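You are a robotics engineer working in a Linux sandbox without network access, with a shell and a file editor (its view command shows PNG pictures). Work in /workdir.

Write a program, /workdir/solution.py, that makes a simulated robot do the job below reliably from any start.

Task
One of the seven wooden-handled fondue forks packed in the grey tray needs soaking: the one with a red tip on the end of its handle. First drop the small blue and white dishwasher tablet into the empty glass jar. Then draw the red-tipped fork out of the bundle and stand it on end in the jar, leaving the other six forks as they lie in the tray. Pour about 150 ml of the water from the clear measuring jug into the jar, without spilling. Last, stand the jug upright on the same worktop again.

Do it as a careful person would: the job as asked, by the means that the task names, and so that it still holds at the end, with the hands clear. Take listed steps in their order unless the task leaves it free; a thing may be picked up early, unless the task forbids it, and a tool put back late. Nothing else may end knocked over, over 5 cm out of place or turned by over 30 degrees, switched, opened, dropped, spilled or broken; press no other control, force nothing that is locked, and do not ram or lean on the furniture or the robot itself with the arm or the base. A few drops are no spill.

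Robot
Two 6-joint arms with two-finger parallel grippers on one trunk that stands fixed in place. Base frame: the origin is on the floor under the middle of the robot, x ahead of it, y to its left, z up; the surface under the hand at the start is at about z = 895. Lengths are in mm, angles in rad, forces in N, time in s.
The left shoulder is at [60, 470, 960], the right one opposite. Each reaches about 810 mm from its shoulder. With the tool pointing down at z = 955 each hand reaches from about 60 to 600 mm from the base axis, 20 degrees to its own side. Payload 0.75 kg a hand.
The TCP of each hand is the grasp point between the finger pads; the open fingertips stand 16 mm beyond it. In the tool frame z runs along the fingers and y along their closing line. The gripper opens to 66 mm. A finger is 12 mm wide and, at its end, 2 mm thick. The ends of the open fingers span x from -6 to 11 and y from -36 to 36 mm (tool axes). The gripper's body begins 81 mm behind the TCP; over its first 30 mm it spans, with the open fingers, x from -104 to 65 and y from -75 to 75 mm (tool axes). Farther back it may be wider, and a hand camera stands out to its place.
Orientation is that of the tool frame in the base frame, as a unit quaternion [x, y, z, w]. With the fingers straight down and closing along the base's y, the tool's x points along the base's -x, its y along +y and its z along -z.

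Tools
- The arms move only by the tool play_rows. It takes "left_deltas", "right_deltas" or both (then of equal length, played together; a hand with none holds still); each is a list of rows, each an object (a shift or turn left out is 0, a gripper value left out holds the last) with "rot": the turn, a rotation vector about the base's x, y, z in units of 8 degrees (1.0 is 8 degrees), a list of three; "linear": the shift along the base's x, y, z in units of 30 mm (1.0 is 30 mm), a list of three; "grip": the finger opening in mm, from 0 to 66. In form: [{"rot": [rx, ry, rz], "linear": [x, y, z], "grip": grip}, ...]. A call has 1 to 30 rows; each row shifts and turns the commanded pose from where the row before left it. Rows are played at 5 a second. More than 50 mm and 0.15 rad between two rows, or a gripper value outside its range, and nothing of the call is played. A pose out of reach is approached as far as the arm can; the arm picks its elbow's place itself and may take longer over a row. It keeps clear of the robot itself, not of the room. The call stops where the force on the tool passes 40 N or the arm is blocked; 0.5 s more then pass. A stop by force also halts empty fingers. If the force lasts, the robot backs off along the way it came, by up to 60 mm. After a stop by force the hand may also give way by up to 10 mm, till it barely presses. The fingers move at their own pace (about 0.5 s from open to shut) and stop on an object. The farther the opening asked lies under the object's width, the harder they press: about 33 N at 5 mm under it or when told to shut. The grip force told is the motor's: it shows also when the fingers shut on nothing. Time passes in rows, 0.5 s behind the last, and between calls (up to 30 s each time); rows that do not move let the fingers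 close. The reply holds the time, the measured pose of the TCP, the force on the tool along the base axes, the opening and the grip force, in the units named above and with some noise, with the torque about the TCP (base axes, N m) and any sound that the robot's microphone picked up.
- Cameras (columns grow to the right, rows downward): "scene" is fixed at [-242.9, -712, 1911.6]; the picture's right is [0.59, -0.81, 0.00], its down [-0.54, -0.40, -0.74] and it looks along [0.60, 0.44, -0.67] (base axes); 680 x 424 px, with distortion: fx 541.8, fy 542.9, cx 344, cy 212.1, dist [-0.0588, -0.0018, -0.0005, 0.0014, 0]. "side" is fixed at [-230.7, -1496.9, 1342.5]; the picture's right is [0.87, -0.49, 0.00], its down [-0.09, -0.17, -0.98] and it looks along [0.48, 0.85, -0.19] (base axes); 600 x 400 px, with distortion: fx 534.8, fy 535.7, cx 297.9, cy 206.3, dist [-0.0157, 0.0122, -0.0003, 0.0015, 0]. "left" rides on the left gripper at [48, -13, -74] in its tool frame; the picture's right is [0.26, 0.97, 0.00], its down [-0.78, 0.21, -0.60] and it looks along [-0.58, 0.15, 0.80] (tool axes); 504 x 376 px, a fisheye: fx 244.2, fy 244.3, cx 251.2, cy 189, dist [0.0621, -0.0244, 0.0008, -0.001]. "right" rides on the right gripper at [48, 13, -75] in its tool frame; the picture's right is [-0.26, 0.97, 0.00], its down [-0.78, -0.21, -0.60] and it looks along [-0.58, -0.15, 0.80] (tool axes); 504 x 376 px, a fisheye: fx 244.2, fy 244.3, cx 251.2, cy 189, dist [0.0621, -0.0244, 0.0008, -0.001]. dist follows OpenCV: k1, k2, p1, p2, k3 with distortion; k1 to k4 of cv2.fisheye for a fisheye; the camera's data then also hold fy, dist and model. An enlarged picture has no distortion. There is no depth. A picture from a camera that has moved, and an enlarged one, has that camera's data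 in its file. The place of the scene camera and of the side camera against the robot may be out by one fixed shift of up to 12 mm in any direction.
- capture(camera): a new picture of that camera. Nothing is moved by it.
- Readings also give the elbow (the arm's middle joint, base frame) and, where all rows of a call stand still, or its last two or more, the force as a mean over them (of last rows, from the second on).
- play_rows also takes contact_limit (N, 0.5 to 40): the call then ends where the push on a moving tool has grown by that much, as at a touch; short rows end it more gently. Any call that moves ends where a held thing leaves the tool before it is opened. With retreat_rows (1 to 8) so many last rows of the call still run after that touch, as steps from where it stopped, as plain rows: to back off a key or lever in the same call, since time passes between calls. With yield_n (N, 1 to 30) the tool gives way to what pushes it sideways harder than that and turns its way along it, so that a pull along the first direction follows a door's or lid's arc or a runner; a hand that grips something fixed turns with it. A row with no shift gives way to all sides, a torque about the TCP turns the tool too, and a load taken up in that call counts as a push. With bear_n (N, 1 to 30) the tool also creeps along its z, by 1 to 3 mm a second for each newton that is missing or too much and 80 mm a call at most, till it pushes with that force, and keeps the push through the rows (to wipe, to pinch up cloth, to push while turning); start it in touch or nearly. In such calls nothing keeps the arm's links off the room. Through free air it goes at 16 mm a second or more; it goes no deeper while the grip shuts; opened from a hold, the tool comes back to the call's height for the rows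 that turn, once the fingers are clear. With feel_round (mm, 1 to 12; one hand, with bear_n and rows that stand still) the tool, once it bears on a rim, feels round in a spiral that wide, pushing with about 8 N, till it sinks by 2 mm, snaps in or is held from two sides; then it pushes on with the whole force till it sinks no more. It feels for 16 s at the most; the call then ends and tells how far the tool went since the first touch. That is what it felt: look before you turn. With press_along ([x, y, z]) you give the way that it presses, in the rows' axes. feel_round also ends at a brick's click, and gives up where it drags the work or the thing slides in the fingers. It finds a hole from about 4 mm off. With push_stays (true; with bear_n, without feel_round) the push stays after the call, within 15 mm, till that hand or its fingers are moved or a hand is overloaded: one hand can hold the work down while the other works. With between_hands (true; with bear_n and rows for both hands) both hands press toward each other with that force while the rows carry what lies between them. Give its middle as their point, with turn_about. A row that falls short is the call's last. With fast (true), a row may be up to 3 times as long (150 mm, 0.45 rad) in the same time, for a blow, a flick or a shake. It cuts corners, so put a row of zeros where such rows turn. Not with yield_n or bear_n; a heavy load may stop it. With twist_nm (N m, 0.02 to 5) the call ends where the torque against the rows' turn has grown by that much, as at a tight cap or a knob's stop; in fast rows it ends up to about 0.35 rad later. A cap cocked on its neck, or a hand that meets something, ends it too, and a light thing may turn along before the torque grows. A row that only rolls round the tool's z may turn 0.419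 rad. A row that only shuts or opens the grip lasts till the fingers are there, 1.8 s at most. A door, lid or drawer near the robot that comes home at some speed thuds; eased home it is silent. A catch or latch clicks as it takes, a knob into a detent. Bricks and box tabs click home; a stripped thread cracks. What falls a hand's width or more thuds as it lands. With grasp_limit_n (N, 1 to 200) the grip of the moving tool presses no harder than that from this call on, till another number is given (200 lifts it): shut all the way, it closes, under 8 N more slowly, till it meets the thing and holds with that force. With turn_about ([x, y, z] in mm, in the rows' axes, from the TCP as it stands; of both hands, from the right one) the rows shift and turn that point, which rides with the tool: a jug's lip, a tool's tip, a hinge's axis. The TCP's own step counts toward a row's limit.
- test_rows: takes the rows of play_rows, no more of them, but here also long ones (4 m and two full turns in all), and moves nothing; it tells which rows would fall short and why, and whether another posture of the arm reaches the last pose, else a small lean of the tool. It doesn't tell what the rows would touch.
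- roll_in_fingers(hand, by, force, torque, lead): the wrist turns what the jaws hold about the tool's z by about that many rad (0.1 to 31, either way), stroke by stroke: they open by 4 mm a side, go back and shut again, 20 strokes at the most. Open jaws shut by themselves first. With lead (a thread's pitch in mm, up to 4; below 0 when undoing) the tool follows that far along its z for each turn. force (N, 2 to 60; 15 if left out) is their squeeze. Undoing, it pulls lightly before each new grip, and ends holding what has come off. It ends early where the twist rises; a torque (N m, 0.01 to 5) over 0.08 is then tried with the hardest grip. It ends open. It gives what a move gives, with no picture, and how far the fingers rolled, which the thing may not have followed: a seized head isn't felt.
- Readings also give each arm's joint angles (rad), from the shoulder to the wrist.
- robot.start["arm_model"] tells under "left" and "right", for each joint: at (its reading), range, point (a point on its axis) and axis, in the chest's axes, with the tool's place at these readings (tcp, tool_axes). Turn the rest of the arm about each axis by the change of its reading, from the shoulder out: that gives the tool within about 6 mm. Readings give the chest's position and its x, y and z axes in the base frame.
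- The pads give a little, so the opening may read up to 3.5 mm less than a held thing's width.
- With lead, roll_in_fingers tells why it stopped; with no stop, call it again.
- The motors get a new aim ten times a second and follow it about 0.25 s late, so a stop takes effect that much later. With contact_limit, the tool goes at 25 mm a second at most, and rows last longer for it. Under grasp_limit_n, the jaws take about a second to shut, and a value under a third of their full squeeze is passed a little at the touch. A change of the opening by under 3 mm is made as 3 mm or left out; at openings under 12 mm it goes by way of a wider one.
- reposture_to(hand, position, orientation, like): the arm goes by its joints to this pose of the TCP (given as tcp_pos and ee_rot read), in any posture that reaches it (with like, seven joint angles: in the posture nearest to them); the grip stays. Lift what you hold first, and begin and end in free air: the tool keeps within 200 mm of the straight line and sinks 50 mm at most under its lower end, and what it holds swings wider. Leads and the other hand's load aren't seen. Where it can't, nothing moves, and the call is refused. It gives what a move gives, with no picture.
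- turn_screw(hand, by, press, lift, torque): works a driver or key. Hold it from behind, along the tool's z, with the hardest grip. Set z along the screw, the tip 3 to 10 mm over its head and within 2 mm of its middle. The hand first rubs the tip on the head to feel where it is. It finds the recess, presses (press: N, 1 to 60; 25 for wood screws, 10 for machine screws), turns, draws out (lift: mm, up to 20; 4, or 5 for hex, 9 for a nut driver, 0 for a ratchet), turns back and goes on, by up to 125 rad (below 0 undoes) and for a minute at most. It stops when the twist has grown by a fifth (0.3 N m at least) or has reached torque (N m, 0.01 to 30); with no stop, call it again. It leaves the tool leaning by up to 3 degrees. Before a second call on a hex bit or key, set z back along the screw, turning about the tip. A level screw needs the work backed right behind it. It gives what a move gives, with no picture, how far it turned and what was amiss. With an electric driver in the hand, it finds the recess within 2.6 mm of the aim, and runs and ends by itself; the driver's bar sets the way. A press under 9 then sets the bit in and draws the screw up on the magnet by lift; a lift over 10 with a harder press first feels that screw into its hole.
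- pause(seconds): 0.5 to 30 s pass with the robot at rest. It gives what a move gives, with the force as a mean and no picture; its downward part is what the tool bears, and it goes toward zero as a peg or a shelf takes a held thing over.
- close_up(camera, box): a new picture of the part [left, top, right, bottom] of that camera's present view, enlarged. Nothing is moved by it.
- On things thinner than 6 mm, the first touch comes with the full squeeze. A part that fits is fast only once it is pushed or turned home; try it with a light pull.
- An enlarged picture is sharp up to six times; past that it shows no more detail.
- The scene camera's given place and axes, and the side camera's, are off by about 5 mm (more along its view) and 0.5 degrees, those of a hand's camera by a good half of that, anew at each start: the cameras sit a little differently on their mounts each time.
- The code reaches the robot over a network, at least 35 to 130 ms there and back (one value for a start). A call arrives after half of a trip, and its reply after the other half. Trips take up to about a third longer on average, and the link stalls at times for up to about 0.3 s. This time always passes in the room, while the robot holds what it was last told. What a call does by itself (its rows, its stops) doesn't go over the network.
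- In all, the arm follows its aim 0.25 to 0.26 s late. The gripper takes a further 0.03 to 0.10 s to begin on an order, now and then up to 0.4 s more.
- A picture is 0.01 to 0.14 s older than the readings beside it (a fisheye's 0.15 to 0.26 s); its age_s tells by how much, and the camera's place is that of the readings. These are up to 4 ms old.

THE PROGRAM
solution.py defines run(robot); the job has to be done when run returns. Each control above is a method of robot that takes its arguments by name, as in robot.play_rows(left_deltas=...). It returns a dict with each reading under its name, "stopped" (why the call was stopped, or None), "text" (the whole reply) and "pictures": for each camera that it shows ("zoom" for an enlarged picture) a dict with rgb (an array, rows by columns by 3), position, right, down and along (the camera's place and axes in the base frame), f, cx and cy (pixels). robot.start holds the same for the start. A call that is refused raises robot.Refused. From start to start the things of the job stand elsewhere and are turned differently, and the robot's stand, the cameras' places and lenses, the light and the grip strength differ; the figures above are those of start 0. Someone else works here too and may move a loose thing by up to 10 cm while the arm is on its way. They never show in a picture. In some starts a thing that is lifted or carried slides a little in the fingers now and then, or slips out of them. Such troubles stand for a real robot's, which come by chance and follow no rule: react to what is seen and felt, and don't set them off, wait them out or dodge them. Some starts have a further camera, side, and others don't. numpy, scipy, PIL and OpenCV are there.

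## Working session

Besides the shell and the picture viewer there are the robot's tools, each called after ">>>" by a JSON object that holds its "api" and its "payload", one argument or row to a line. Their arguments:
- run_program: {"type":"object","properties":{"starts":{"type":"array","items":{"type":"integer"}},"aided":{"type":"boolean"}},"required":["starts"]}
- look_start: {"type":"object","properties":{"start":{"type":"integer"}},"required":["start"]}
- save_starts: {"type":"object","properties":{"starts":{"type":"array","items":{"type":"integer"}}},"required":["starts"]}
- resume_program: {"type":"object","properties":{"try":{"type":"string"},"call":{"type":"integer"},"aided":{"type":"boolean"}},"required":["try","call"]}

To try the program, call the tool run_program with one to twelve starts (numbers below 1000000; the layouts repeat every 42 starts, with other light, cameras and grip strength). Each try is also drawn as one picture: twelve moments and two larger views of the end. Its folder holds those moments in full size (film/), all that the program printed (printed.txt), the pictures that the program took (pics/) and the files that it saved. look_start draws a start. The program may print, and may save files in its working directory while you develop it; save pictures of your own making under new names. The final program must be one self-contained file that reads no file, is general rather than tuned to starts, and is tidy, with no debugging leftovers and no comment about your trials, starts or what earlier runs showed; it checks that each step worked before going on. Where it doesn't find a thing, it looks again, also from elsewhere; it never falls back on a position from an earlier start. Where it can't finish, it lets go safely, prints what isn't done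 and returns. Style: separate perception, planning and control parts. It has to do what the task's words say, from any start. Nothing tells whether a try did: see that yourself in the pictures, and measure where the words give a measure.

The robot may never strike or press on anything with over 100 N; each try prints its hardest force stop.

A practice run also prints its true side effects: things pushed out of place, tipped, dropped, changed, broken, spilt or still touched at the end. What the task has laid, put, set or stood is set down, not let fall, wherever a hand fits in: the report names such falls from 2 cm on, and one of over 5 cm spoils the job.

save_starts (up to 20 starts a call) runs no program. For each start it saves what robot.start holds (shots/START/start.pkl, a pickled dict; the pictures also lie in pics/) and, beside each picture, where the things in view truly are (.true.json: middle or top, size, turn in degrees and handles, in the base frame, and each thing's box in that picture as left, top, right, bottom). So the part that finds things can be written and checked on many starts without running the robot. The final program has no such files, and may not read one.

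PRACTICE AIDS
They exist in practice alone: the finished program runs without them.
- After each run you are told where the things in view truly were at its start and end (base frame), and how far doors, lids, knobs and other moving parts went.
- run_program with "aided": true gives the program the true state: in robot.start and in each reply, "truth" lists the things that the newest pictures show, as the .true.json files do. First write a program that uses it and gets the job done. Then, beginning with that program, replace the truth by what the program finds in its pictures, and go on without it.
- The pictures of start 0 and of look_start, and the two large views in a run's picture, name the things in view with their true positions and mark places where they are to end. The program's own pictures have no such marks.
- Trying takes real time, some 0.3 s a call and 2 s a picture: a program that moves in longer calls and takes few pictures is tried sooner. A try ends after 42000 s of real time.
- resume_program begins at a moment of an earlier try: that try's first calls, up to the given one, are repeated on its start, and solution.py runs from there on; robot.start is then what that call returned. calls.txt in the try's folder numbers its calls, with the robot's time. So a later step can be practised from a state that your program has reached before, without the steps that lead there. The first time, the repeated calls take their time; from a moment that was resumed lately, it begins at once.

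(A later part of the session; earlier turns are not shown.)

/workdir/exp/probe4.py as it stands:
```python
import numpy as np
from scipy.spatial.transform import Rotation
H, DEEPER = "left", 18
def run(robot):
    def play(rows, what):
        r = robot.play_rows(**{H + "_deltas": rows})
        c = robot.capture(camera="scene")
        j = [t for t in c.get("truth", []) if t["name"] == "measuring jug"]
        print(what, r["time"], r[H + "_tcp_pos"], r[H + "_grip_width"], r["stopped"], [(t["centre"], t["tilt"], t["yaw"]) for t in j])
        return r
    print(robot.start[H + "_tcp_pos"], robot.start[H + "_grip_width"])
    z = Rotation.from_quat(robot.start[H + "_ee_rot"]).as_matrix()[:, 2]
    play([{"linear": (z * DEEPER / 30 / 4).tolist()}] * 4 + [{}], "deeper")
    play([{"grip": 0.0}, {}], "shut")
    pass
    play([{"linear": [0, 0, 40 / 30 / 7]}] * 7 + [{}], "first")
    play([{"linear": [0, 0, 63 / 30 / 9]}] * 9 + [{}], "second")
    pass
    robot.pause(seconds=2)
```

>>> {"api": "resume_program", "payload": {
  "try": "064_start1351",
  "call": 207,
  "aided": true
}}

```text
start 1351: the program ran to its end; ended at 382 s after 9 calls; force stops 0; side effects: measuring jug is still touched; picture: runs/067_start1351/film.png
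truly, at the start (base frame, mm): dishwasher tablet middle [382.0, 114.0, 902.0], turned -156.0 degrees; empty jar middle [477.0, 105.0, 957.0], turned 13.0 degrees; fondue fork middle [370.0, -217.0, 916.0], turned -90.0 degrees; empty jar top [477.0, 105.0, 901.0], turned 13.0 degrees; measuring jug middle [616.0, -217.0, 965.0], turned -177.0 degrees; right worktop top [480.0, -350.0, 895.0], turned -90.0 degrees; fondue fork middle [349.0, -217.0, 916.0], turned -90.0 degrees; fondue fork middle [391.0, -217.0, 916.0], turned -90.0 degrees; thermometer button middle [366.0, -682.0, 917.0], slid to -0.0 (shut 0.0, open 5.0); probe thermometer middle [402.0, -781.0, 904.0], turned -160.0 degrees; fork tray middle [370.0, -220.0, 910.0], turned 0.0 degrees; fondue fork middle [307.0, -217.0, 916.0], turned -90.0 degrees; fondue fork middle [328.0, -217.0, 916.0], turned -90.0 degrees; kettle switch middle [603.0, -538.0, 933.0], turned to 0.0 degrees (shut 0.0, open 14.0); tap spout middle [655.0, 590.0, 1033.0], turned to 0.0 degrees (shut -25.0, open 55.0); fondue fork middle [412.0, -217.0, 916.0], turned -90.0 degrees
truly, at the end (base frame, mm): dishwasher tablet middle [474.0, 117.0, 908.0], turned 34.0 degrees; empty jar middle [476.0, 104.0, 957.0], turned 14.0 degrees; fondue fork middle [470.0, 80.0, 1008.0], turned 76.0 degrees; empty jar top [476.0, 104.0, 901.0], turned 14.0 degrees; measuring jug middle [617.0, -226.0, 1062.0], turned -179.0 degrees; right worktop top [480.0, -350.0, 895.0], turned -90.0 degrees; fondue fork middle [349.0, -217.0, 916.0], turned -90.0 degrees; fondue fork middle [392.0, -217.0, 916.0], turned -90.0 degrees; kettle lid middle [701.0, -485.0, 1110.0], turned to -0.0 degrees (shut 0.0, open 82.0); fondue fork middle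 [433.0, -217.0, 916.0], turned -90.0 degrees; fondue fork middle [412.0, -217.0, 916.0], turned -90.0 degrees; wooden block middle [710.0, -35.0, 1005.0], turned -90.0 degrees; kettle middle [700.0, -513.0, 1009.0], turned -90.0 degrees; kettle base plug middle [880.0, -340.0, 1030.0], turned -90.0 degrees; fork tray middle [370.0, -220.0, 910.0], turned 0.0 degrees; kettle base middle [700.0, -482.0, 906.0], turned -90.0 degrees
truly, parts that move: thermometer button slides from 0 (shut) to 5 (open) mm: -0 at the start, -0 to -0 on the way, -0 at the end; kettle switch turns from 0 (shut) to 14 (open) degrees: 0 at the start, 0 to 0 on the way, 0 at the end; tap spout turns from -25 (shut) to 55 (open) degrees: 0 at the start, 0 to 0 on the way, 0 at the end; kettle lid turns from 0 (shut) to 82 (open) degrees: -0 at the start, -0 to -0 on the way, -0 at the end
[580.5, -261.3, 1020.0] 29.8
deeper 372.4 [590.9, -264.2, 1002.3] 30.0 None [([615.0, -217.0, 965.0], 0, -177.0)]
shut 373.8 [591.7, -263.5, 1002.0] 12.9 None [([615.0, -224.0, 967.0], 2, -179.0)]
first 376.1 [592.2, -265.7, 1028.1] 12.5 None [([615.0, -228.0, 991.0], 1, -179.0)]
second 378.8 [593.5, -264.5, 1098.3] 12.5 None [([617.0, -226.0, 1061.0], 1, -179.0)]
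```

```bash
cd /workdir && sed -i 's/^H, DEEPER = .*/H, DEEPER = "left", 18/' exp/probe4.py && cp exp/probe4.py solution.py
```

```text
(no output)
```

>>> {"api": "resume_program", "payload": {
  "try": "058_start1348",
  "call": 215,
  "aided": true
}}

```text
start 1348: the program ran to its end; ended at 412 s after 9 calls; force stops 0; side effects: something was spilt; picture: runs/068_start1348/film.png
truly, at the start (base frame, mm): dishwasher tablet middle [314.0, 191.0, 902.0], turned -151.0 degrees; empty jar middle [476.0, 150.0, 957.0], turned -113.0 degrees; fondue fork middle [320.0, 3.0, 916.0], turned -90.0 degrees; empty jar top [476.0, 150.0, 901.0], turned -113.0 degrees; measuring jug middle [501.0, 5.0, 965.0], turned 160.0 degrees; right worktop top [430.0, -300.0, 895.0], turned -90.0 degrees; fondue fork middle [299.0, 3.0, 916.0], turned -90.0 degrees; fondue fork middle [341.0, 3.0, 916.0], turned -90.0 degrees; thermometer button middle [316.0, -632.0, 917.0], slid to -0.0 (shut 0.0, open 5.0); probe thermometer middle [352.0, -731.0, 904.0], turned -160.0 degrees; kettle switch middle [553.0, -488.0, 933.0], turned to 0.0 degrees (shut 0.0, open 14.0); kettle lid middle [651.0, -435.0, 1110.0], turned to -0.0 degrees (shut 0.0, open 82.0); tap spout middle [605.0, 640.0, 1033.0], turned to 0.0 degrees (shut -25.0, open 55.0); kettle middle [650.0, -463.0, 1009.0], turned -90.0 degrees; top utensil drawer middle [445.0, -555.0, 796.0], slid to 0.0 (shut 0.0, open 410.0); kettle base middle [650.0, -432.0, 906.0], turned -90.0 degrees
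truly, at the end (base frame, mm): dishwasher tablet middle [492.0, 149.0, 908.0], turned -112.0 degrees; empty jar middle [476.0, 150.0, 957.0], turned -113.0 degrees; fondue fork middle [491.0, 130.0, 1008.0], turned 127.0 degrees; empty jar top [476.0, 150.0, 901.0], turned -113.0 degrees; measuring jug middle [482.0, -52.0, 965.0], turned 159.0 degrees; right worktop top [430.0, -300.0, 895.0], turned -90.0 degrees; fondue fork middle [299.0, 3.0, 916.0], turned -90.0 degrees; fondue fork middle [341.0, 3.0, 916.0], turned -90.0 degrees; fondue fork middle [383.0, 3.0, 916.0], turned -90.0 degrees; fondue fork middle [362.0, 3.0, 916.0], turned -90.0 degrees; fork tray middle [320.0, 0.0, 910.0], turned 0.0 degrees; wooden block middle [660.0, 15.0, 1005.0], turned -90.0 degrees; fondue fork middle [278.0, 3.0, 916.0], turned -90.0 degrees; fondue fork middle [257.0, 3.0, 916.0], turned -90.0 degrees; top cutlery drawer middle [445.0, 25.0, 796.0], slid to 0.0 (shut 0.0, open 410.0); thermometer button middle [316.0, -632.0, 917.0], slid to -0.0 (shut 0.0, open 5.0)
truly, parts that move: thermometer button slides from 0 (shut) to 5 (open) mm: -0 at the start, -0 to -0 on the way, -0 at the end; kettle switch turns from 0 (shut) to 14 (open) degrees: 0 at the start, 0 to 0 on the way, 0 at the end; kettle lid turns from 0 (shut) to 82 (open) degrees: -0 at the start, -0 to -0 on the way, -0 at the end; tap spout turns from -25 (shut) to 55 (open) degrees: 0 at the start, 0 to 0 on the way, 0 at the end; top utensil drawer slides from 0 (shut) to 410 (open) mm: 0 at the start, 0 to 0 on the way, 0 at the end; cooker front left knob turns from 180 (shut) to 0 (open) degrees: 180 at the start, 180 to 180 on the way, 180 at the end; kitchen tap lever turns from 0 (shut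) to 32 (open) degrees: -0 at the start, -0 to -0 on the way, -0 at the end; top cutlery drawer slides from 0 (shut) to 410 (open) mm: 0 at the start, 0 to 0 on the way, 0 at the end
[443.8, -4.8, 1026.7] 29.9
deeper 402.5 [447.0, -14.6, 1012.2] 29.9 None [([501.0, 5.0, 965.0], 0, 161.0)]
shut 403.9 [447.4, -14.8, 1012.3] 12.2 None [([497.0, -2.0, 966.0], 1, 156.0)]
first 406.3 [447.4, -16.9, 1046.1] 12.2 None [([497.0, -3.0, 1000.0], 1, 156.0)]
second 408.7 [448.9, -17.9, 1089.5] 0.0 stopped in row 6 (left hand): the held thing left the tool; the commanded pose is now the measured one [([482.0, -52.0, 965.0], 0, 159.0)]
```

```bash
cd /workdir && cp out/solution_056.py solution.py && md5sum solution.py
```

```text
91c6a3f56b3746f83b69cda6dec54b45  solution.py
```

```bash
cd /workdir; md5sum solution.py out/solution_056.py; ls parts; wc -l parts/* solution.py; cat dev/final.sh
```

```text
91c6a3f56b3746f83b69cda6dec54b45  solution.py
91c6a3f56b3746f83b69cda6dec54b45  out/solution_056.py
a_geometry.py
b_outline.py
c_worktop.py
d_things.py
e_water.py
f_space.py
g_plans.py
h_posts.py
m_arm.py
n_eyes.py
p_job.py
   274 parts/a_geometry.py
    83 parts/b_outline.py
   212 parts/c_worktop.py
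   454 parts/d_things.py
    65 parts/e_water.py
   189 parts/f_space.py
   402 parts/g_plans.py
    57 parts/h_posts.py
   184 parts/m_arm.py
   125 parts/n_eyes.py
   517 parts/p_job.py
  2533 solution.py
  5095 total
#!/bin/bash
cd /workdir; cat parts/*.py | grep -v '#DBG' > ${1:-solution.py}; python3 -m py_compile ${1:-solution.py} && wc -l ${1:-solution.py}
```

```bash
cd /workdir; cat parts/p_job.py
```

```text
# ======================================================================================
# Control: the job, step by step
# ======================================================================================

WANTED = 150.0  # ml to pour
JAR_SLACK, JUG_SLACK = 15.0, 25.0  # by how much less it may seem to be, as seen in the jar and as missed in the jug
ATTEMPTS = 8
MOVED = 12.0  # a thing farther than this from where it was seen has been moved
TIP_HOLD = 9.2  # fingers that stay wider than this have the jug's handle between their very tips


class Load:
    """What a hand holds: the tool in its frame, the opening that frees it, where it may be set down, and its shape."""

    def __init__(self, arm, grasp, opening, place, body):
        self.arm, self.opening, self.place, self.body = arm, opening, place, body
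        self.grasp = self.first_grasp = grasp

    @property
    def pose(self):
        return self.arm.pose @ inverse(self.grasp)


def need(value, trouble):
    if value is None:
        raise Trouble(trouble)
    return value


class Job:
    def __init__(self, robot):
        self.arms = [Arm(robot, side) for side in ("right", "left")]
        self.eyes = Eyes(robot, self.arms)
        self.scene = None
        self.tablet_dropped = False
        self.stood = None  # how the fork was last known to stand in the jar
        self.home = None  # where the jug stood before it was first lifted
        self.restagings = self.pours = 0  # how often it was set elsewhere, and how often poured from
        self.doubted = []  # where a glance has missed the jug; if a whole look finds it there again, that holds
        self.full = self.water = None  # ml in the jug, before any pouring and now
        self.levels = []  # the water levels seen since the last pouring
        self.last_looks = []  # pictures from near by of how the last step ended
        self.chosen = None  # the arm and the grasp of the present attempt

    @property
    def load(self):
        return next((arm.load for arm in self.arms if arm.load), None)

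    # ---- moving

    @staticmethod
    def go(arm, route, speed, turn_speed, grip=None):
        """Follow a free way. The joints' friction can pass for a push, so after one stop it goes on slowly."""
        trouble = f"the {arm.side} arm finds no free way"
        try:
            arm.follow(need(route(), trouble), speed, turn_speed, grip)
        except Stopped:
            print("Going on slowly")  #DBG
            arm.follow(need(route(), trouble), speed / 3, turn_speed / 3, grip)

    def travel(self, arm, goal, opening, grip=None):
        """Go to joint angles or a pose."""
        q, space = goal if goal.ndim == 1 else arm.kinematics.solve(goal), self.scene.space(arm, opening, arm.held)
        if np.isnan(q).any() or space.clearance(arm.q[None])[0] < -5:
            raise Trouble(f"the {arm.side} arm cannot set out")
        self.go(arm, lambda: space.joint_route(arm.q, q), *((120, 0.45) if arm.load else (180, 0.55)), grip)

    def park(self, arm):
        q = Eyes.posture(arm, *Eyes.PARK)
        if np.abs(q - arm.q).max() > 0.1:
            self.travel(arm, q, arm.opening)
        if arm.opening < 60:
            arm.grip(66)

    def park_both(self):
        for arm in self.arms:
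            self.park(arm)

    def carry_jug(self, goal):
        load = self.load
        self.go(load.arm, lambda: carrying_route(self.scene, load.arm, load.grasp, load.pose, goal), 80, 0.35)

    def pick_up(self, load, least, most):
        """Shut the fingers and lift; the opening has to stay between least and most."""
        arm, start = load.arm, load.arm.pose
        if not least < arm.grip(0) < most:
            print("      missed", arm.opening)  #DBG
            self.back_off(arm, load.opening, start)
            raise Trouble("the fingers missed their hold")
        arm.load, arm.holding = load, True
        seq = [arm.opening]  #DBG
        for height, speed in ((22, 30), (LIFT, 60)):
            arm.straight(shifted(start, height * Z), speed)
            seq.append(arm.opening); height > 30 and print("      opening", seq)  #DBG
            if not least < arm.opening < most:
                print("      opening", seq)  #DBG
                self.lower(start @ inverse(load.grasp))
                raise Trouble("the hold did not bear")

    def let_go(self, opening):
        arm = self.load.arm
        arm.load, arm.holding = None, False
        arm.grip(opening)

    def back_off(self, arm, opening, T):
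        """Open the fingers and draw them out from round a thing, by way of the pose in which they lie free of it."""
        arm.grip(opening)
        arm.settle(T, 3, 3)
        arm.straight(withdrawn(T, 30), speed=40)
        arm.settle(withdrawn(T, 65), 8)

    def lower(self, place):
        """Bring the load down on a place under it, let go and back off."""
        load, arm = self.load, self.load.arm
        arm.creep(place @ load.grasp, -Z, 7, 8)
        print("   put down", place[:2, 3].round(), round(load.pose[2, 3] - place[2, 3], 1))  #DBG
        self.let_go(load.opening)
        slid = np.clip(arm.pose[2, 3] - (place @ load.first_grasp)[2, 3], 0, 25 * (load.body is JUG_BALLS))
        self.back_off(arm, load.opening, shifted(arm.pose, -slid * Z))

    def bring_jug_back(self, exactly):
        """Carry the jug to over a free place near its own; returns that place."""
        scene, load = self.scene, self.load
        for load.grasp in (load.grasp, load.first_grasp):
            place = plan_setting_down(scene, load.arm, load.grasp, load.opening, load.place, exactly)
            if place is not None:
                scene.jug = place
                self.carry_jug(shifted(place, LIFT * Z))
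                return place
        raise Trouble("there is no room for the jug")

    def put_down(self, exactly=False):
        """Set what is held on its place, or the jug near it, and back off."""
        load, arm, place = self.load, self.load.arm, self.load.place
        self.park(self.scene.other(arm))
        if arm.burdened:
            place, grasp = self.bring_jug_back(exactly), self.jug_in_fingers(arm)
            if grasp is not None and askew(grasp, load.grasp) > 15 * DEG:
                load.grasp = grasp
                place = self.bring_jug_back(exactly)
        else:
            self.travel(arm, shifted(place, LIFT * Z) @ load.grasp, arm.opening)
        near = shifted(place, 35 * Z) @ load.grasp
        arm.straight(near)
        arm.settle(near, 3, 2)
        self.lower(place)

    def draw_out(self, arm):
        """Bring a hand into free air: empty fingers first back out from round things, then the hand rises."""
        for backing, steps in ((True, 0 if arm.load else 4), (False, 6)):
            space = self.scene.space(arm, arm.opening, arm.held, without=["other arm"], low=backing)
            for _ in range(steps):
                out = withdrawn(arm.pose, 30) if backing else shifted(arm.pose, 30 * Z)
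                q = arm.kinematics.solve(out)
                room, room_then = space.clearance(np.array([arm.q, q]))
                if room > 8 or room_then < room - 10 or ease(arm.kinematics, q) < 0.05:
                    break
                arm.straight(out, speed=40)

    def clear_hands(self):
        """From wherever a step broke off: draw the hands out, put down what is held, and park."""
        for arm in self.arms:
            arm.holding = False
            arm.wait(0.5)
            if arm.load and arm.opening < arm.EMPTY:
                self.let_go(arm.opening)
            self.draw_out(arm)
        if self.load:
            self.put_down()
        self.park_both()

    def recover(self):
        for _ in range(2):
            try:
                return self.clear_hands()
            except Trouble as mishap:
                print(f"While clearing the hands: {mishap}.")
        return self.clear_hands()

    # ---- looking

    def take_in(self, cameras):
        """Make the scene anew from pictures of the whole worktop; tells what is not to be seen, if anything."""
        covers = [Cover(camera) for camera in cameras]
        jar, jug = find_vessels(cameras, covers, (self.scene.jar, self.scene.jug) if self.scene else ())
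        if jar is None:
            return "the jar or the jug"
        in_jar = tablet_in(jar, cameras)
        tablet = None if self.tablet_dropped else find_tablet(cameras, jar, 0.6 if in_jar is None else 0.8)
        fork = find_fork(cameras)
        stood = standing_fork(jar, cameras, fork, self.stood)
        self.stood = self.stood if stood is None else stood
        scene = self.scene = Scene(self.arms, *covered_cells(covers, Room.CELL), tablet, fork, jar, jug)
        scene.tablet_in_jar, scene.fork_in_jar = in_jar, stood
        self.tablet_dropped = self.tablet_dropped or (tablet is None and in_jar is not None)
        self.levels += jug_levels(jug, cameras)
        self.water = jug_volume(np.median(self.levels)) if self.levels else self.water
        print("   found", [None if T is None else T[:2, 3].round().tolist() for T in (scene.tablet, scene.fork, jar, jug)], round(yaw_of(jug) / DEG), "in jar", scene.tablet_in_jar is not None, scene.fork_in_jar is not None, "water", self.water and round(self.water))  #DBG
        missing = {"the tablet": tablet is None and not self.tablet_dropped, "the water": self.water is None,
                   "the red-tipped fork": scene.fork is None and scene.fork_in_jar is None}
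        return next((name for name, lost in missing.items() if lost), None)

    def tour(self, places):
        """The pictures that both hands take from those of some places that are free."""
        cameras = []
        for arm in self.arms:
            for place in places:
                q = Eyes.posture(arm, *place)
                if self.scene is None:
                    arm.follow([q])
                elif self.scene.space(arm, 66).clearance(q[None])[0] > 25:
                    self.travel(arm, q, 66)
                cameras += self.eyes.from_hand(arm)
            if self.scene is None:
                arm.follow([Eyes.posture(arm, *place) for place in (Eyes.SURVEY[0], Eyes.PARK)])
            self.park(arm)
        return cameras

    def look_over(self):
        """Find all things, from above and with both hands; where one is missing, from further places too."""
        cameras = self.eyes.survey() if self.scene is None else self.eyes.whole_worktop() + self.tour(Eyes.SURVEY)
        cameras, self.last_looks = cameras + self.last_looks, []
        missing = self.take_in(cameras) and self.take_in(cameras + self.tour(Eyes.FURTHER))
        if missing:
            raise Trouble(f"{missing} is nowhere to be seen")

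    def post(self, worker, poses, sights, across=None):
        """Bring the free hand to where it can watch the worker at the jar; returns its arm."""
        q = need(plan_post(self.scene, worker, poses, sights, across), "the jar cannot be watched from anywhere")
        self.travel(self.scene.other(worker), q, 66)
        return self.scene.other(worker)

    def look_at_jar(self, watcher):
        """Find the jar anew; tells how far it is from where it was thought to be."""
        scene, last = self.scene, self.scene.jar
        centre = apply(last, 65 * Z)
        cameras = self.eyes.from_hand(watcher, centre, 100) + self.eyes.from_above(centre, 190)
        scene.jar = need(refind_vessel(jar_outline, last, scene.jug, cameras), "the jar is not to be seen")
        return apart(scene.jar, last)

    # ---- the tablet

    def take_tablet(self):
        tablet = self.scene.tablet
        arm, grasp, width = need(plan_tablet(self.scene), "the tablet is out of reach")
        self.chosen = arm, grasp
        self.travel(arm, shifted(tablet @ grasp, 90 * Z), width + 16, grip=width + 16)
        arm.straight(backed(tablet @ grasp, 60))
        for back in (24, 0):
            cameras = self.eyes.from_hand(arm, tablet[:3, 3], 50)
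            tablet = refind_tablet(tablet, cameras)
            if tablet is None:
                self.last_looks = cameras[:1]
                raise Moved("tablet")
            G = backed(tablet @ grasp, back)
            arm.creep(G, G[:3, 2], 12)
        self.pick_up(Load(arm, grasp, width + 16, tablet, TABLET_BALLS), width - 5, width + 5)

    def drop_tablet(self):
        self.take_tablet()
        scene, arm = self.scene, self.load.arm
        for _ in range(ATTEMPTS):
            self.park(scene.other(arm))
            R = need(plan_drop(scene, arm), "the jar is out of reach")
            poses = drop_poses(scene.jar, R)
            self.travel(arm, poses[0], arm.opening)
            watcher = self.post(arm, poses, poses[:, :3, 3])
            if self.look_at_jar(watcher) > MOVED:
                continue
            over, inside = drop_poses(scene.jar, R)
            arm.creep(inside, -Z, 20, 3)
            if self.look_at_jar(watcher) < 8:
                self.let_go(arm.opening + 9)
                arm.straight(over)
                self.last_looks = self.eyes.from_hand(watcher, apply(scene.jar, 30 * Z), 70)[-1:]
                return
            arm.straight(over)
        raise Trouble("the jar does not stay in its place")

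    # ---- the fork

    def take_fork(self, holds):
        fork = self.scene.fork
        arm, grasp = self.chosen = need(plan_fork(self.scene, holds), "the fork is out of reach")
        self.travel(arm, fork_poses(fork, grasp)[0], FORK_OPENING, grip=FORK_OPENING)
        for stage in ("over", "down", "shut"):
            cameras = self.eyes.from_hand(arm, apply(fork, 40 * Z), 60)
            seen = refind_fork(fork, cameras)
            allowed = MOVED if stage == "over" else 5
            if seen is None or apart(seen, fork) > allowed or seen[:3, 2] @ fork[:3, 2] < 0.98:
                self.last_looks = cameras[:1]
                raise Moved("fork")
            print("   fork", stage, arm.side, round(np.arccos(grasp[2, 2]) / DEG), (difference(arm.pose, seen @ grasp)[:3] @ seen[:3, :3]).round(1), round(apart(seen, fork), 1)) if stage == "shut" else None  #DBG
            fork = seen
            _, over, G = fork_poses(fork, grasp)
            if stage == "over":
                arm.straight(shifted(over, 14 * Z), speed=40)
                arm.creep(over, -Z, 7, 1.2)
            elif stage == "down" and arm.creep(G, -Z, 5, 1.5) > 4.5:
                raise Trouble("the fingers do not get between the forks")
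        self.pick_up(Load(arm, grasp, FORK_OPENING, fork, FORK_BALLS), 5, 13)

    def look_at_fork(self, watcher):
        """Find how the fork lies in the fingers now."""
        arm, fork = self.load.arm, self.load.pose
        cameras = self.eyes.from_hand(arm, apply(fork, 45 * Z), 60, trim=False)
        cameras += self.eyes.from_hand(watcher, apply(fork, 60 * Z), 80)
        seen = need(held_fork(fork, cameras), "the red tip is not to be seen in the fingers")
        print("   held", (apply(inverse(fork) @ seen, [[0, 0, 0], [0, 0, FORK_LENGTH]]) - [[0, 0, 0], [0, 0, FORK_LENGTH]]).round(1).tolist())  #DBG
        self.load.grasp = inverse(seen) @ arm.pose

    def stand_fork(self):
        scene = self.scene
        holds = footholds(scene)
        self.take_fork(holds)
        arm, load = self.load.arm, self.load
        for _ in range(ATTEMPTS):
            self.park(scene.other(arm))
            score, poses = plan_standing(scene, arm, load.grasp, holds)
            if not np.isfinite(score):
                raise Trouble("the fork cannot be brought over the jar")
            last, forks = scene.jar, poses[:4] @ inverse(load.grasp)
            self.travel(arm, poses[0], 10)
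            sights = np.concatenate([apply(fork, np.outer([0, 50, 100], Z)) for fork in forks[[0, 3]]])
            watcher = self.post(arm, poses, sights, np.arctan2(poses[0][1, 2], poses[0][0, 2]))
            self.look_at_fork(watcher)
            if self.look_at_jar(watcher) > MOVED:
                continue
            forks = scene.jar @ inverse(last) @ forks
            entry, mouth, middle = forks[:3] @ load.grasp
            arm.settle(entry, 2.5)
            arm.straight(mouth, speed=40)
            arm.straight(middle, speed=40)
            arm.settle(middle, 3, 2)
            self.look_at_fork(watcher)
            if in_mouth(scene.jar, load.pose):
                break
            arm.straight(mouth, speed=40)
            arm.straight(shifted(entry, 20 * Z), speed=40)
        else:
            raise Trouble("the fork does not get into the jar")
        down = forks[3] @ load.grasp
        arm.straight(shifted(down, 12 * Z), speed=30)
        arm.creep(down, -Z, 6, 2.5)
        print("   down", difference(arm.pose, down)[:3].round(1), "prongs", (apply(load.pose, FORK_LENGTH * Z) - scene.jar[:3, 3]).round(1))  #DBG
        self.let_go(FORK_OPENING)
        scene.fork_in_jar = self.stood = inverse(scene.jar) @ down @ inverse(load.grasp)
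        arm.grip(44)
        arm.straight(backed(down, 45), speed=40)
        self.park(arm)
        self.last_looks = self.eyes.from_hand(watcher)

    # ---- the jug

    @staticmethod
    def seat_handle(arm):
        """Shut the fingers on the handle; if only their tips have it, ease them and reach in farther."""
        for _ in range(2):
            if not TIP_HOLD < arm.grip(0) < 13:
                return
            print("      reach in", arm.opening)  #DBG
            arm.grip(19)
            way = unit(arm.pose[:3, 2] * [1, 1, 0])
            arm.creep(shifted(arm.pose, 7 * way), way, 7, 2)

    def take_jug(self, arm, grasp, opening, place):
        scene, self.chosen = self.scene, (arm, grasp)
        G, centre = scene.jug @ grasp, apply(scene.jug, [-25, 0, 70])
        self.travel(arm, withdrawn(G, 65), opening, grip=opening)
        for back, goal in ((65, 30), (30, 0)):
            cameras = self.eyes.from_hand(arm, centre, 100, trim=False) + self.eyes.from_above(centre, 170)
            seen = refind_vessel(jug_body_outline, scene.jug, scene.jar, cameras)
            if (seen is None or apart(seen, scene.jug) > MOVED) and all(apart(scene.jug, T) > 5 for T in self.doubted):
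                self.doubted.append(scene.jug)
                scene.jug = scene.jug if seen is None else with_handle(seen, cameras)
                arm.straight(withdrawn(G, 65), speed=40)
                raise Moved("jug")
            arm.creep(withdrawn(G, goal), unit((withdrawn(G, goal) - withdrawn(G, back))[:3, 3]), 12, 2)
        if by_handle(grasp):
            self.seat_handle(arm)
        load = Load(arm, grasp, opening, scene.jug, JUG_BALLS)
        self.pick_up(load, *((5.5, 13) if by_handle(grasp) else (1.6, 9)))
        load.grasp = sagged(grasp)
        self.look_at_jug(arm)
        if by_handle(grasp) and askew(load.grasp, grasp) > 18 * DEG:
            raise Trouble("the jug hangs askew in the fingers")
        load.place = place

    def jug_in_fingers(self, watcher):
        """The grasp in which the jug is now seen to be held; or None."""
        load, centre = self.load, apply(self.load.pose, [-20, 0, 70])
        cameras = self.eyes.from_hand(watcher, centre, 105, trim=watcher is not load.arm)[-1:]
        seen = held_jug(load.pose, load.arm.pose, cameras + self.eyes.from_above(centre, 130))
        return None if seen is None else inverse(seen) @ load.arm.pose

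    def look_at_jug(self, watcher):
        grasp = self.jug_in_fingers(watcher)
        self.load.grasp = self.load.grasp if grasp is None else grasp

    def tip(self, jar, direction, tilt, turn_speed):
        """Turn the jug about its lip to a tilt."""
        arm, now = self.load.arm, np.arccos(self.load.pose[2, 2])
        tilts = np.linspace(now, tilt, int(abs(tilt - now) / 0.05) + 2)[1:]
        poses = [pouring_pose(jar, direction, t) @ self.load.grasp for t in tilts]
        arm.follow(arm.joints_along(poses), 150, turn_speed)

    def dip(self, direction, watcher):
        """Dip briskly to the tilt at which the jug keeps just what is to stay in it; again if too little arrives."""
        load, jar, beyond, centre = self.load, self.scene.jar, 2 * DEG, apply(self.scene.jar, 25 * Z)
        for _ in range(2):
            end, self.water = brim_tilt(self.full - WANTED) + beyond, self.full - WANTED
            self.tip(jar, direction, end, 0.3)
            load.arm.wait(2)
            print("   read tilt %.1f of %.1f" % (np.arccos(load.pose[2, 2]) / DEG, end / DEG), "lip", (apply(load.pose, JUG_LIP) - apply(self.scene.jar, JAR_HEIGHT * Z)).round(1))  #DBG
            self.tip(jar, direction, end - 14 * DEG, 0.5)
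            load.arm.wait(1.5)
            poured = jar_volume(jar, self.eyes.from_hand(watcher, centre, 60)[1:] + self.eyes.from_above(centre, 70))
            print("   in the jar", poured and round(poured))  #DBG
            if poured is None or abs(poured - WANTED) > 60:
                return
            self.water, beyond = self.full - poured, end - brim_tilt(self.full - poured)
            if poured > WANTED - JAR_SLACK:
                return

    def pour(self, direction):
        """Bring the lip over the jar, with the free hand watching, till the water is near it; then pour."""
        jar, load, arm = self.scene.jar, self.load, self.load.arm
        ready = brim_tilt(self.water) - 8 * DEG
        self.carry_jug(pouring_pose(jar, direction, 0))
        jugs = np.array([pouring_pose(jar, direction, tilt * DEG) for tilt in (0, 30, 55, 70, 88)])
        sights = apply(jugs[2], [(48, 0, 140), (-48, 0, 140), (43, 0, 0), (-43, 0, 0), (45, 0, 70), (-45, 0, 70)])
        watcher = self.post(arm, jugs @ load.grasp, sights, direction)
        try:
            for tilt in (0, 30 * DEG, ready - 8 * DEG, ready):
                if tilt:
                    self.tip(jar, direction, tilt, 0.3)
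                if tilt in (0, ready) and self.look_at_jar(watcher) > MOVED:
                    raise Moved("jar")
                jar, grasp = self.scene.jar, self.jug_in_fingers(watcher)
                if grasp is None or askew(grasp, load.first_grasp) > 22 * DEG:
                    raise Trouble("the jug does not lie in the fingers as it should")
                load.grasp = grasp
                arm.settle(pouring_pose(jar, direction, tilt) @ grasp, 2.5)
            if np.linalg.norm(apply(load.pose, JUG_LIP) - apply(pouring_pose(jar, direction, ready), JUG_LIP)) > 9:
                raise Trouble("the jug's lip does not come over the jar")
            print("   water %.0f ready %.1f [%d]" % (self.water, ready / DEG, len(self.eyes.robot.log)))  #DBG
            self.full, self.levels, self.pours = self.full or self.water, [], self.pours + 1
            self.dip(direction, watcher)
        finally:
            self.tip(jar, direction, 0, 0.4)
            self.look_at_jug(watcher)

    def fill_jar(self):
        """Pour, or else first set the jug where its handle can be taken from the side."""
        scene = self.scene
        self.home = scene.jug if self.home is None else self.home
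        restaging, pour = plan_jug(scene, self.restagings)
        if restaging:
            print("   restage", restaging[0].side, restaging[1][:3, 3].round(), restaging[3][:2, 3].round(), round(yaw_of(restaging[3]) / DEG))  #DBG
            self.take_jug(*restaging)
            self.restagings += 1
        elif pour:
            print("   pour", pour.arm.side, pour.grasp[:3, 3].round(), round(pour.direction / DEG), round(pour.worth, 1))  #DBG
            self.take_jug(pour.arm, pour.grasp, HANDLE_OPENING, self.home)
            self.pour(pour.direction)
        else:
            raise Trouble("the jug is out of reach")
        self.put_down(exactly=bool(restaging))

    # ---- the whole

    def still_to_do(self):
        """The steps whose outcome has not been seen, in their order, each with its words."""
        poured = self.pours > 1 or (self.pours and self.full - self.water > WANTED - JUG_SLACK)
        steps = [(self.tablet_dropped, self.drop_tablet, "dropping the tablet into the jar"),
                 (self.scene and self.scene.fork_in_jar is not None, self.stand_fork, "standing the fork in the jar"),
                 (poured, self.fill_jar, "pouring the water")]
        return [(step, words) for done, step, words in steps if not done]

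    def carry_out(self):
        """After each step, and after each mishap, look at everything and go on from what is seen."""
        tried, failures = Counter(), defaultdict(list)
        self.look_over()
        while self.still_to_do():
            step, words = self.still_to_do()[0]
            tried[words] += 1
            if tried[words] > ATTEMPTS:
                raise Trouble(f"{words} did not succeed")
            print("==", step.__name__, "[%d]" % len(self.eyes.robot.log))  #DBG
            self.scene.failures, self.chosen = failures[words], None
            try:
                step()
                self.park_both()
            except Trouble as mishap:
                print(f"While {words}: {mishap}.")
                print("   at [%d]" % len(self.eyes.robot.log))  #DBG
                if self.chosen and (tried[words] > 1 or not isinstance(mishap, Moved)):
                    failures[words].append(self.chosen)
                self.recover()
            self.look_over()


def run(robot):
    job = Job(robot)
    try:
        job.carry_out()
        print(f"Done: the tablet and the fork are in the jar, with about {job.full - job.water:.0f} ml of water.")
    except Exception as trouble:  # whatever went wrong, the hands are to be cleared
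        undone = [words for _, words in job.still_to_do()]
        print(f"Given up: {trouble}. Not done: {'; '.join(undone) or 'the last check'}.")
        try:
            if job.scene:
                job.recover()
        except (Trouble, robot.Refused) as trouble:
            print(f"The hands could not be cleared either: {trouble}.")
```

```bash
cd /workdir; sed -n 170,402p parts/g_plans.py
```

```text
                choices.append((score - handicap - scene.against(arm, grasp), arm, grasp))
    return best(choices)


def handle_grasp(bearing, pitch):
    """The tool in the jug's frame, with the straight part of the handle well between the fingers."""
    R = tool_facing(bearing, np.pi / 2 - pitch)
    return shifted(pinch(R, [-87, 0, 78]), 16 * R[:, 2])


def handle_grasps(angles):
    return np.array([handle_grasp(side * bearing, pitch)
                     for side in (-1, 1) for bearing, pitch in np.array(angles) * DEG])


def withdrawn(T, distance):
    """The tool on its way out of a grasp of the jug; flat fingers first leave the handle's loop on a level."""
    along, T = T[..., :3, 2], T.copy()
    first = np.where(along[..., 2:] > -0.72, unit(along * [1, 1, 0]), along)
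    T[..., :3, 3] -= min(distance, 30) * first + max(distance - 30, 0) * along
    return T


def rim_grasps():
    """The tool in the jug's frame, one finger inside the wall and one outside, clear of spout and handle."""
    grasps = []
    for place in np.array([40, 65, 90, 115, 140, -40, -65, -90, -115, -140]) * DEG:
        for side in (-1, 1):
            for lean in np.array([20, 40]) * DEG:
                R = tool_facing(place + side * np.pi / 2, lean)
                grasps.append(shifted(pinch(R, 46 * heading(place) + (JUG_HEIGHT - 10) * Z), 14 * R[:, 2]))
    return np.array(grasps)


def by_handle(grasp):
    return grasp[0, 3] < -60


def firmness(grasp):
    """The handle from the side is the best hold, and on the rim steep fingers are."""
    return 0.3 - 4 * max(grasp[0, 2] - 0.17, 0) if by_handle(grasp) else -2 * (1 + grasp[2, 2])


def sagged(grasp):
    """A grasp of the jug once its weight has turned it in the pads."""
    return turned(grasp, -5 * DEG * unit(np.cross(grasp[:3, 3], Z)), grasp[:3, 3])


def pouring_pose(jar, direction, tilt):
    """The jug with its lip over the jar, its spout pointing in a direction, at a tilt."""
    short, over = [np.interp(tilt / DEG, POURING_ARC[:, 0], POURING_ARC[:, k]) for k in (1, 2)]
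    R = rotation(direction * Z) @ rotation(tilt * Y)
    return pose(R, jar[:3, 3] + (JAR_HEIGHT + over) * Z - short * heading(direction) - R @ JUG_LIP)


POUR_DIRECTIONS = np.arange(0, 360, 15) * DEG


def pouring_merits(scene, arm, grasp):
    """The merit of pouring in each of the directions with the jug held in a grasp."""
    tilts = np.array([0, 20, 40, 55, 70, 80, 90]) * DEG
    poses = np.array([[pouring_pose(scene.jar, direction, tilt) for tilt in tilts]
                      for direction in POUR_DIRECTIONS]) @ grasp
    held = placed(inverse(grasp), JUG_BALLS)
    return np.minimum(merit(scene.space(arm, 10, held, without=["other arm", "jug", "jar"]), poses, 10),
                      merit(scene.space(arm, 10, without=["other arm", "jug"]), poses, 15))


def taking_merits(scene, arm, jugs, grasps, opening, least=4.0):
    """The merit of each grasp of the jug at each of some poses, from the approach to the lift."""
    G = jugs[:, None] @ grasps
    poses = np.stack([withdrawn(G, 65), withdrawn(G, 30), G, pose(p=LIFT * Z) @ G], 2)
    return merit(scene.space(arm, opening, without=["other arm", "jug"], low=True), poses, least, 20)


def free_places(scene, near, within):
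    """Places on the bare worktop, well off its edge, where the jug can stand and be turned."""
    places = near + grid([-within] * 2, [within + 1] * 2, 30)
    places = places[np.all((places > WORK_AREA[0] + 35) & (places < WORK_AREA[1] - 35), 1)]
    tall = scene.room.distance(on_top(places, 70))
    return places[(scene.room.bare_around(places) > 60) & (tall > 85) & (places[:, 0] > scene.room.front + 90)
                  & (np.linalg.norm(places - scene.jar[:2, 3], axis=1) > 135)]


def carrying_route(scene, arm, grasp, start, goal):
    """Joint angles that carry the jug from one pose to an upright one, righting it on the way; or None."""
    space = scene.space(arm, 10, placed(inverse(grasp), JUG_BALLS), without=["jug"])
    space.heavy = True
    lean = Rotation.from_matrix(rotation(-yaw_of(start) * Z) @ start[:3, :3]).as_rotvec()
    axis, tilt = unit(lean + 1e-9), min(np.linalg.norm(lean), 15 * DEG)

    def joints(states):
        T = np.tile(np.eye(4), (len(states), 1, 1))
        T[:, :3, :3] = Kinematics.about(2, states[:, 3]) @ Rotation.from_rotvec(states[:, 4:] * axis).as_matrix()
        T[:, :3, 3] = states[:, :3]
        return arm.kinematics.solve(T @ grasp)

    def rising(state, height):
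        """The states from one straight up to a height, as far as there is room."""
        states = state + np.outer(np.arange(0, max(TOP + height - state[2], 1), 8), [0, 0, 1, 0, 0])
        room = space.clearance(joints(states))
        return states[np.cumprod(room >= min(room[0], 25)) > 0]

    turn = wrap(yaw_of(goal) - yaw_of(start))
    for way, height in product((turn, turn - 2 * np.pi * np.sign(turn)), (CRUISING_HEIGHT, 0)):
        up = rising(np.r_[start[:3, 3], yaw_of(start), tilt], height)
        down = rising(np.r_[goal[:3, 3], yaw_of(start) + way, 0], height)[::-1]
        a, b = up[-1], down[0]
        low, high = np.minimum(a, b) - [220, 120, 0, 0.8, 0], np.maximum(a, b) + [60, 120, 150, 0.8, 0]
        path = space.route(a, b, low, high, np.array([1, 1, 1, 130, 200]), joints)
        if path is not None:
            return np.vstack([joints(up), path, joints(down)])
    return None


def find_pourers(scene):
    """(merit for each direction, arm, grasp) of all handle grasps with which the jar can be filled, the best first."""
    pourers = [(pouring_merits(scene, arm, grasp) - 0.5 * abs(grasp[0, 2]), arm, grasp)
               for arm in scene.arms for grasp in handle_grasps(POURING_HOLDS)]
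    return sorted((pourer for pourer in pourers if pourer[0].max() > 0.4), key=lambda pourer: -pourer[0].max())


Pour = namedtuple("Pour", "worth arm grasp jug direction")
Restaging = namedtuple("Restaging", "arm grasp opening place")


def joint_worth(taking, pouring):
    """Of two merits that both are needed, the lesser counts twice."""
    return taking + pouring + np.minimum(taking, pouring)


def plan_pour(scene, pourers, least):
    """How to take the jug as it stands and pour with it; None if nothing has the least merit."""
    pours = []
    for pouring, arm, grasp in pourers:
        taking = taking_merits(scene, arm, scene.jug[None], grasp[None], HANDLE_OPENING)[0, 0]
        if taking > least and pouring.max() > 0.8 * least:
            worth = joint_worth(taking, pouring.max()) - scene.against(arm, grasp)
            pours.append(Pour(worth, arm, grasp, scene.jug, POUR_DIRECTIONS[np.argmax(pouring)]))
    for pour in sorted(pours, key=lambda pour: -pour.worth)[:6]:
        lifted, ready = shifted(scene.jug, LIFT * Z), pouring_pose(scene.jar, pour.direction, 0)
        if carrying_route(scene, pour.arm, pour.grasp, lifted, ready) is not None:
            return pour
    return None


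def plan_restaging(scene, pourers, least):
    """How to set the jug where pouring has more than the least worth, or else nearer to the pouring hand; or None."""
    here = scene.jug[:2, 3]
    jugs = np.array([standing(*place, yaw)
                     for place in free_places(scene, here, 300) for yaw in np.arange(0, 360, 20) * DEG])
    if not (len(jugs) and pourers):
        return None
    top = [pourer for arm in scene.arms for pourer in [pourer for pourer in pourers if pourer[1] is arm][:8]]
    worth = np.max([joint_worth(taking_merits(scene, arm, jugs, grasp[None], HANDLE_OPENING)[:, 0], pouring.max())
                    for pouring, arm, grasp in top], 0)
    nearer = -np.linalg.norm(jugs[:, :2, 3] - pourers[0][1].kinematics.shoulder[:2], axis=1) / 100
    shift = np.linalg.norm(jugs[:, :2, 3] - here, axis=1)
    turn = np.abs(wrap(np.arctan2(jugs[:, 1, 0], jugs[:, 0, 0]) - yaw_of(scene.jug)))
    useful = (worth >= least) & ((shift > 20) | (turn > 15 * DEG))
    jugs, worth = jugs[useful], np.where(np.isfinite(worth), worth - shift / 600 - 0.1 * turn, nearer)[useful]
    choices = []
    for arm in scene.arms:
        for grasps, opening in ((handle_grasps(CARRYING_HOLDS), HANDLE_OPENING), (rim_grasps(), RIM_OPENING)):
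            taking = taking_merits(scene, arm, scene.jug[None], grasps, opening)[0]
            for k in np.argsort(-taking)[:min(np.isfinite(taking).sum(), 10)]:
                scores = np.minimum(taking_merits(scene, arm, jugs, grasps[k][None], opening)[:, 0], taking[k])
                scores += worth + firmness(grasps[k]) - scene.against(arm, grasps[k])
                choices += [(scores[j], Restaging(arm, grasps[k], opening, jugs[j]))
                            for j in np.argsort(-scores)[:2] if np.isfinite(scores[j])]
    for _, plan in sorted(choices, key=lambda choice: -choice[0])[:10]:
        start, goal = shifted(scene.jug, LIFT * Z), shifted(plan.place, LIFT * Z)
        if carrying_route(scene, plan.arm, plan.grasp, start, goal) is not None:
            return plan
    return None


def plan_jug(scene, restagings=0):
    """How the jug is set elsewhere, if that is called for, and how it then pours; either may be None."""
    pourers = find_pourers(scene)
    pour = plan_pour(scene, pourers, 1 / (1 + restagings))
    if pour:
        return None, pour
    pour = plan_pour(scene, pourers, 0.0)
    restaging = plan_restaging(scene, pourers, pour.worth + 0.6 if pour else -np.inf)
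    if not restaging:
        return None, pour
    later = copy.copy(scene)
    later.jug = restaging.place
    return restaging, plan_pour(later, pourers, 0.0)


def plan_setting_down(scene, arm, grasp, opening, place, exactly):
    """Where the held jug is set down: near a place, or exactly on it if that is wished and will do; or None."""
    spots = [T[:2, 3] for T in (place, scene.jug)
             if scene.room.bare_around(T[None, :2, 3])[0] > 40 and apart(T, scene.jar) > 110]
    spots += list(free_places(scene, place[:2, 3], 420))
    jugs = np.array([standing(*xy, yaw_of(place) + turn)
                     for xy in spots for turn in np.arange(0, 360, 20) * DEG]).reshape(-1, 4, 4)
    changes = np.array([apart(jug, place) / 80 + 0.15 * abs(wrap(yaw_of(jug) - yaw_of(place))) for jug in jugs])
    changes += 2 * (jugs[:, 0, 3] > scene.room.front + 375)  # not in among the things at the back
    scores = 2 * taking_merits(scene, arm, jugs, grasp[None], opening, 0)[:, 0] - changes
    scores += 5 * exactly * (changes < 1e-6)
    for k in np.argsort(-scores)[:min(np.isfinite(scores).sum(), 20)]:
        if carrying_route(scene, arm, grasp, arm.pose @ inverse(grasp), shifted(jugs[k], LIFT * Z)) is not None:
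            return jugs[k]
    return None


def pouring_prospect(scene, direction):
    """How well the water can be poured once the fork stands in the jar and leans in a direction."""
    later = copy.copy(scene)
    later.fork_in_jar = leaning_fork(direction, 24 * DEG)
    restaging, pour = plan_jug(later)
    detour = 0.9 - firmness(restaging.grasp) if restaging else 0
    if pour:
        return pour.worth - detour - 0.3 * wrap(direction - pour.direction) ** 2
    return max((pourer[0].max() for pourer in find_pourers(later)), default=-3) * 2 - (2 + detour if restaging else 7)


def footholds(scene):
    """(handicap, place on the jar's floor) for the prongs: off the tablet, the fork leaning out of the jug's way."""
    tablet, holds = scene.tablet_in_jar, []
    for direction in np.arange(0, 360, 30) * DEG:
        prospect, choices = pouring_prospect(scene, direction), []
        for radius in (12, 18, 24, 30):
            foot = (JAR_FLOOR + 3) * Z - radius * heading(direction)
            gap = 6 if radius > 20 else 0
            if tablet is not None:
                gap = min(np.linalg.norm((foot - tablet)[:2]) - TABLET_SIZE[0] / 2 - 6, 6)
            choices.append((radius / 60 + 0.1 * (6 - max(gap, -2)) - prospect, foot + (gap < 2) * TABLET_SIZE[2] * Z))
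        holds.append(min(choices, key=lambda hold: hold[0]))
    return holds
```

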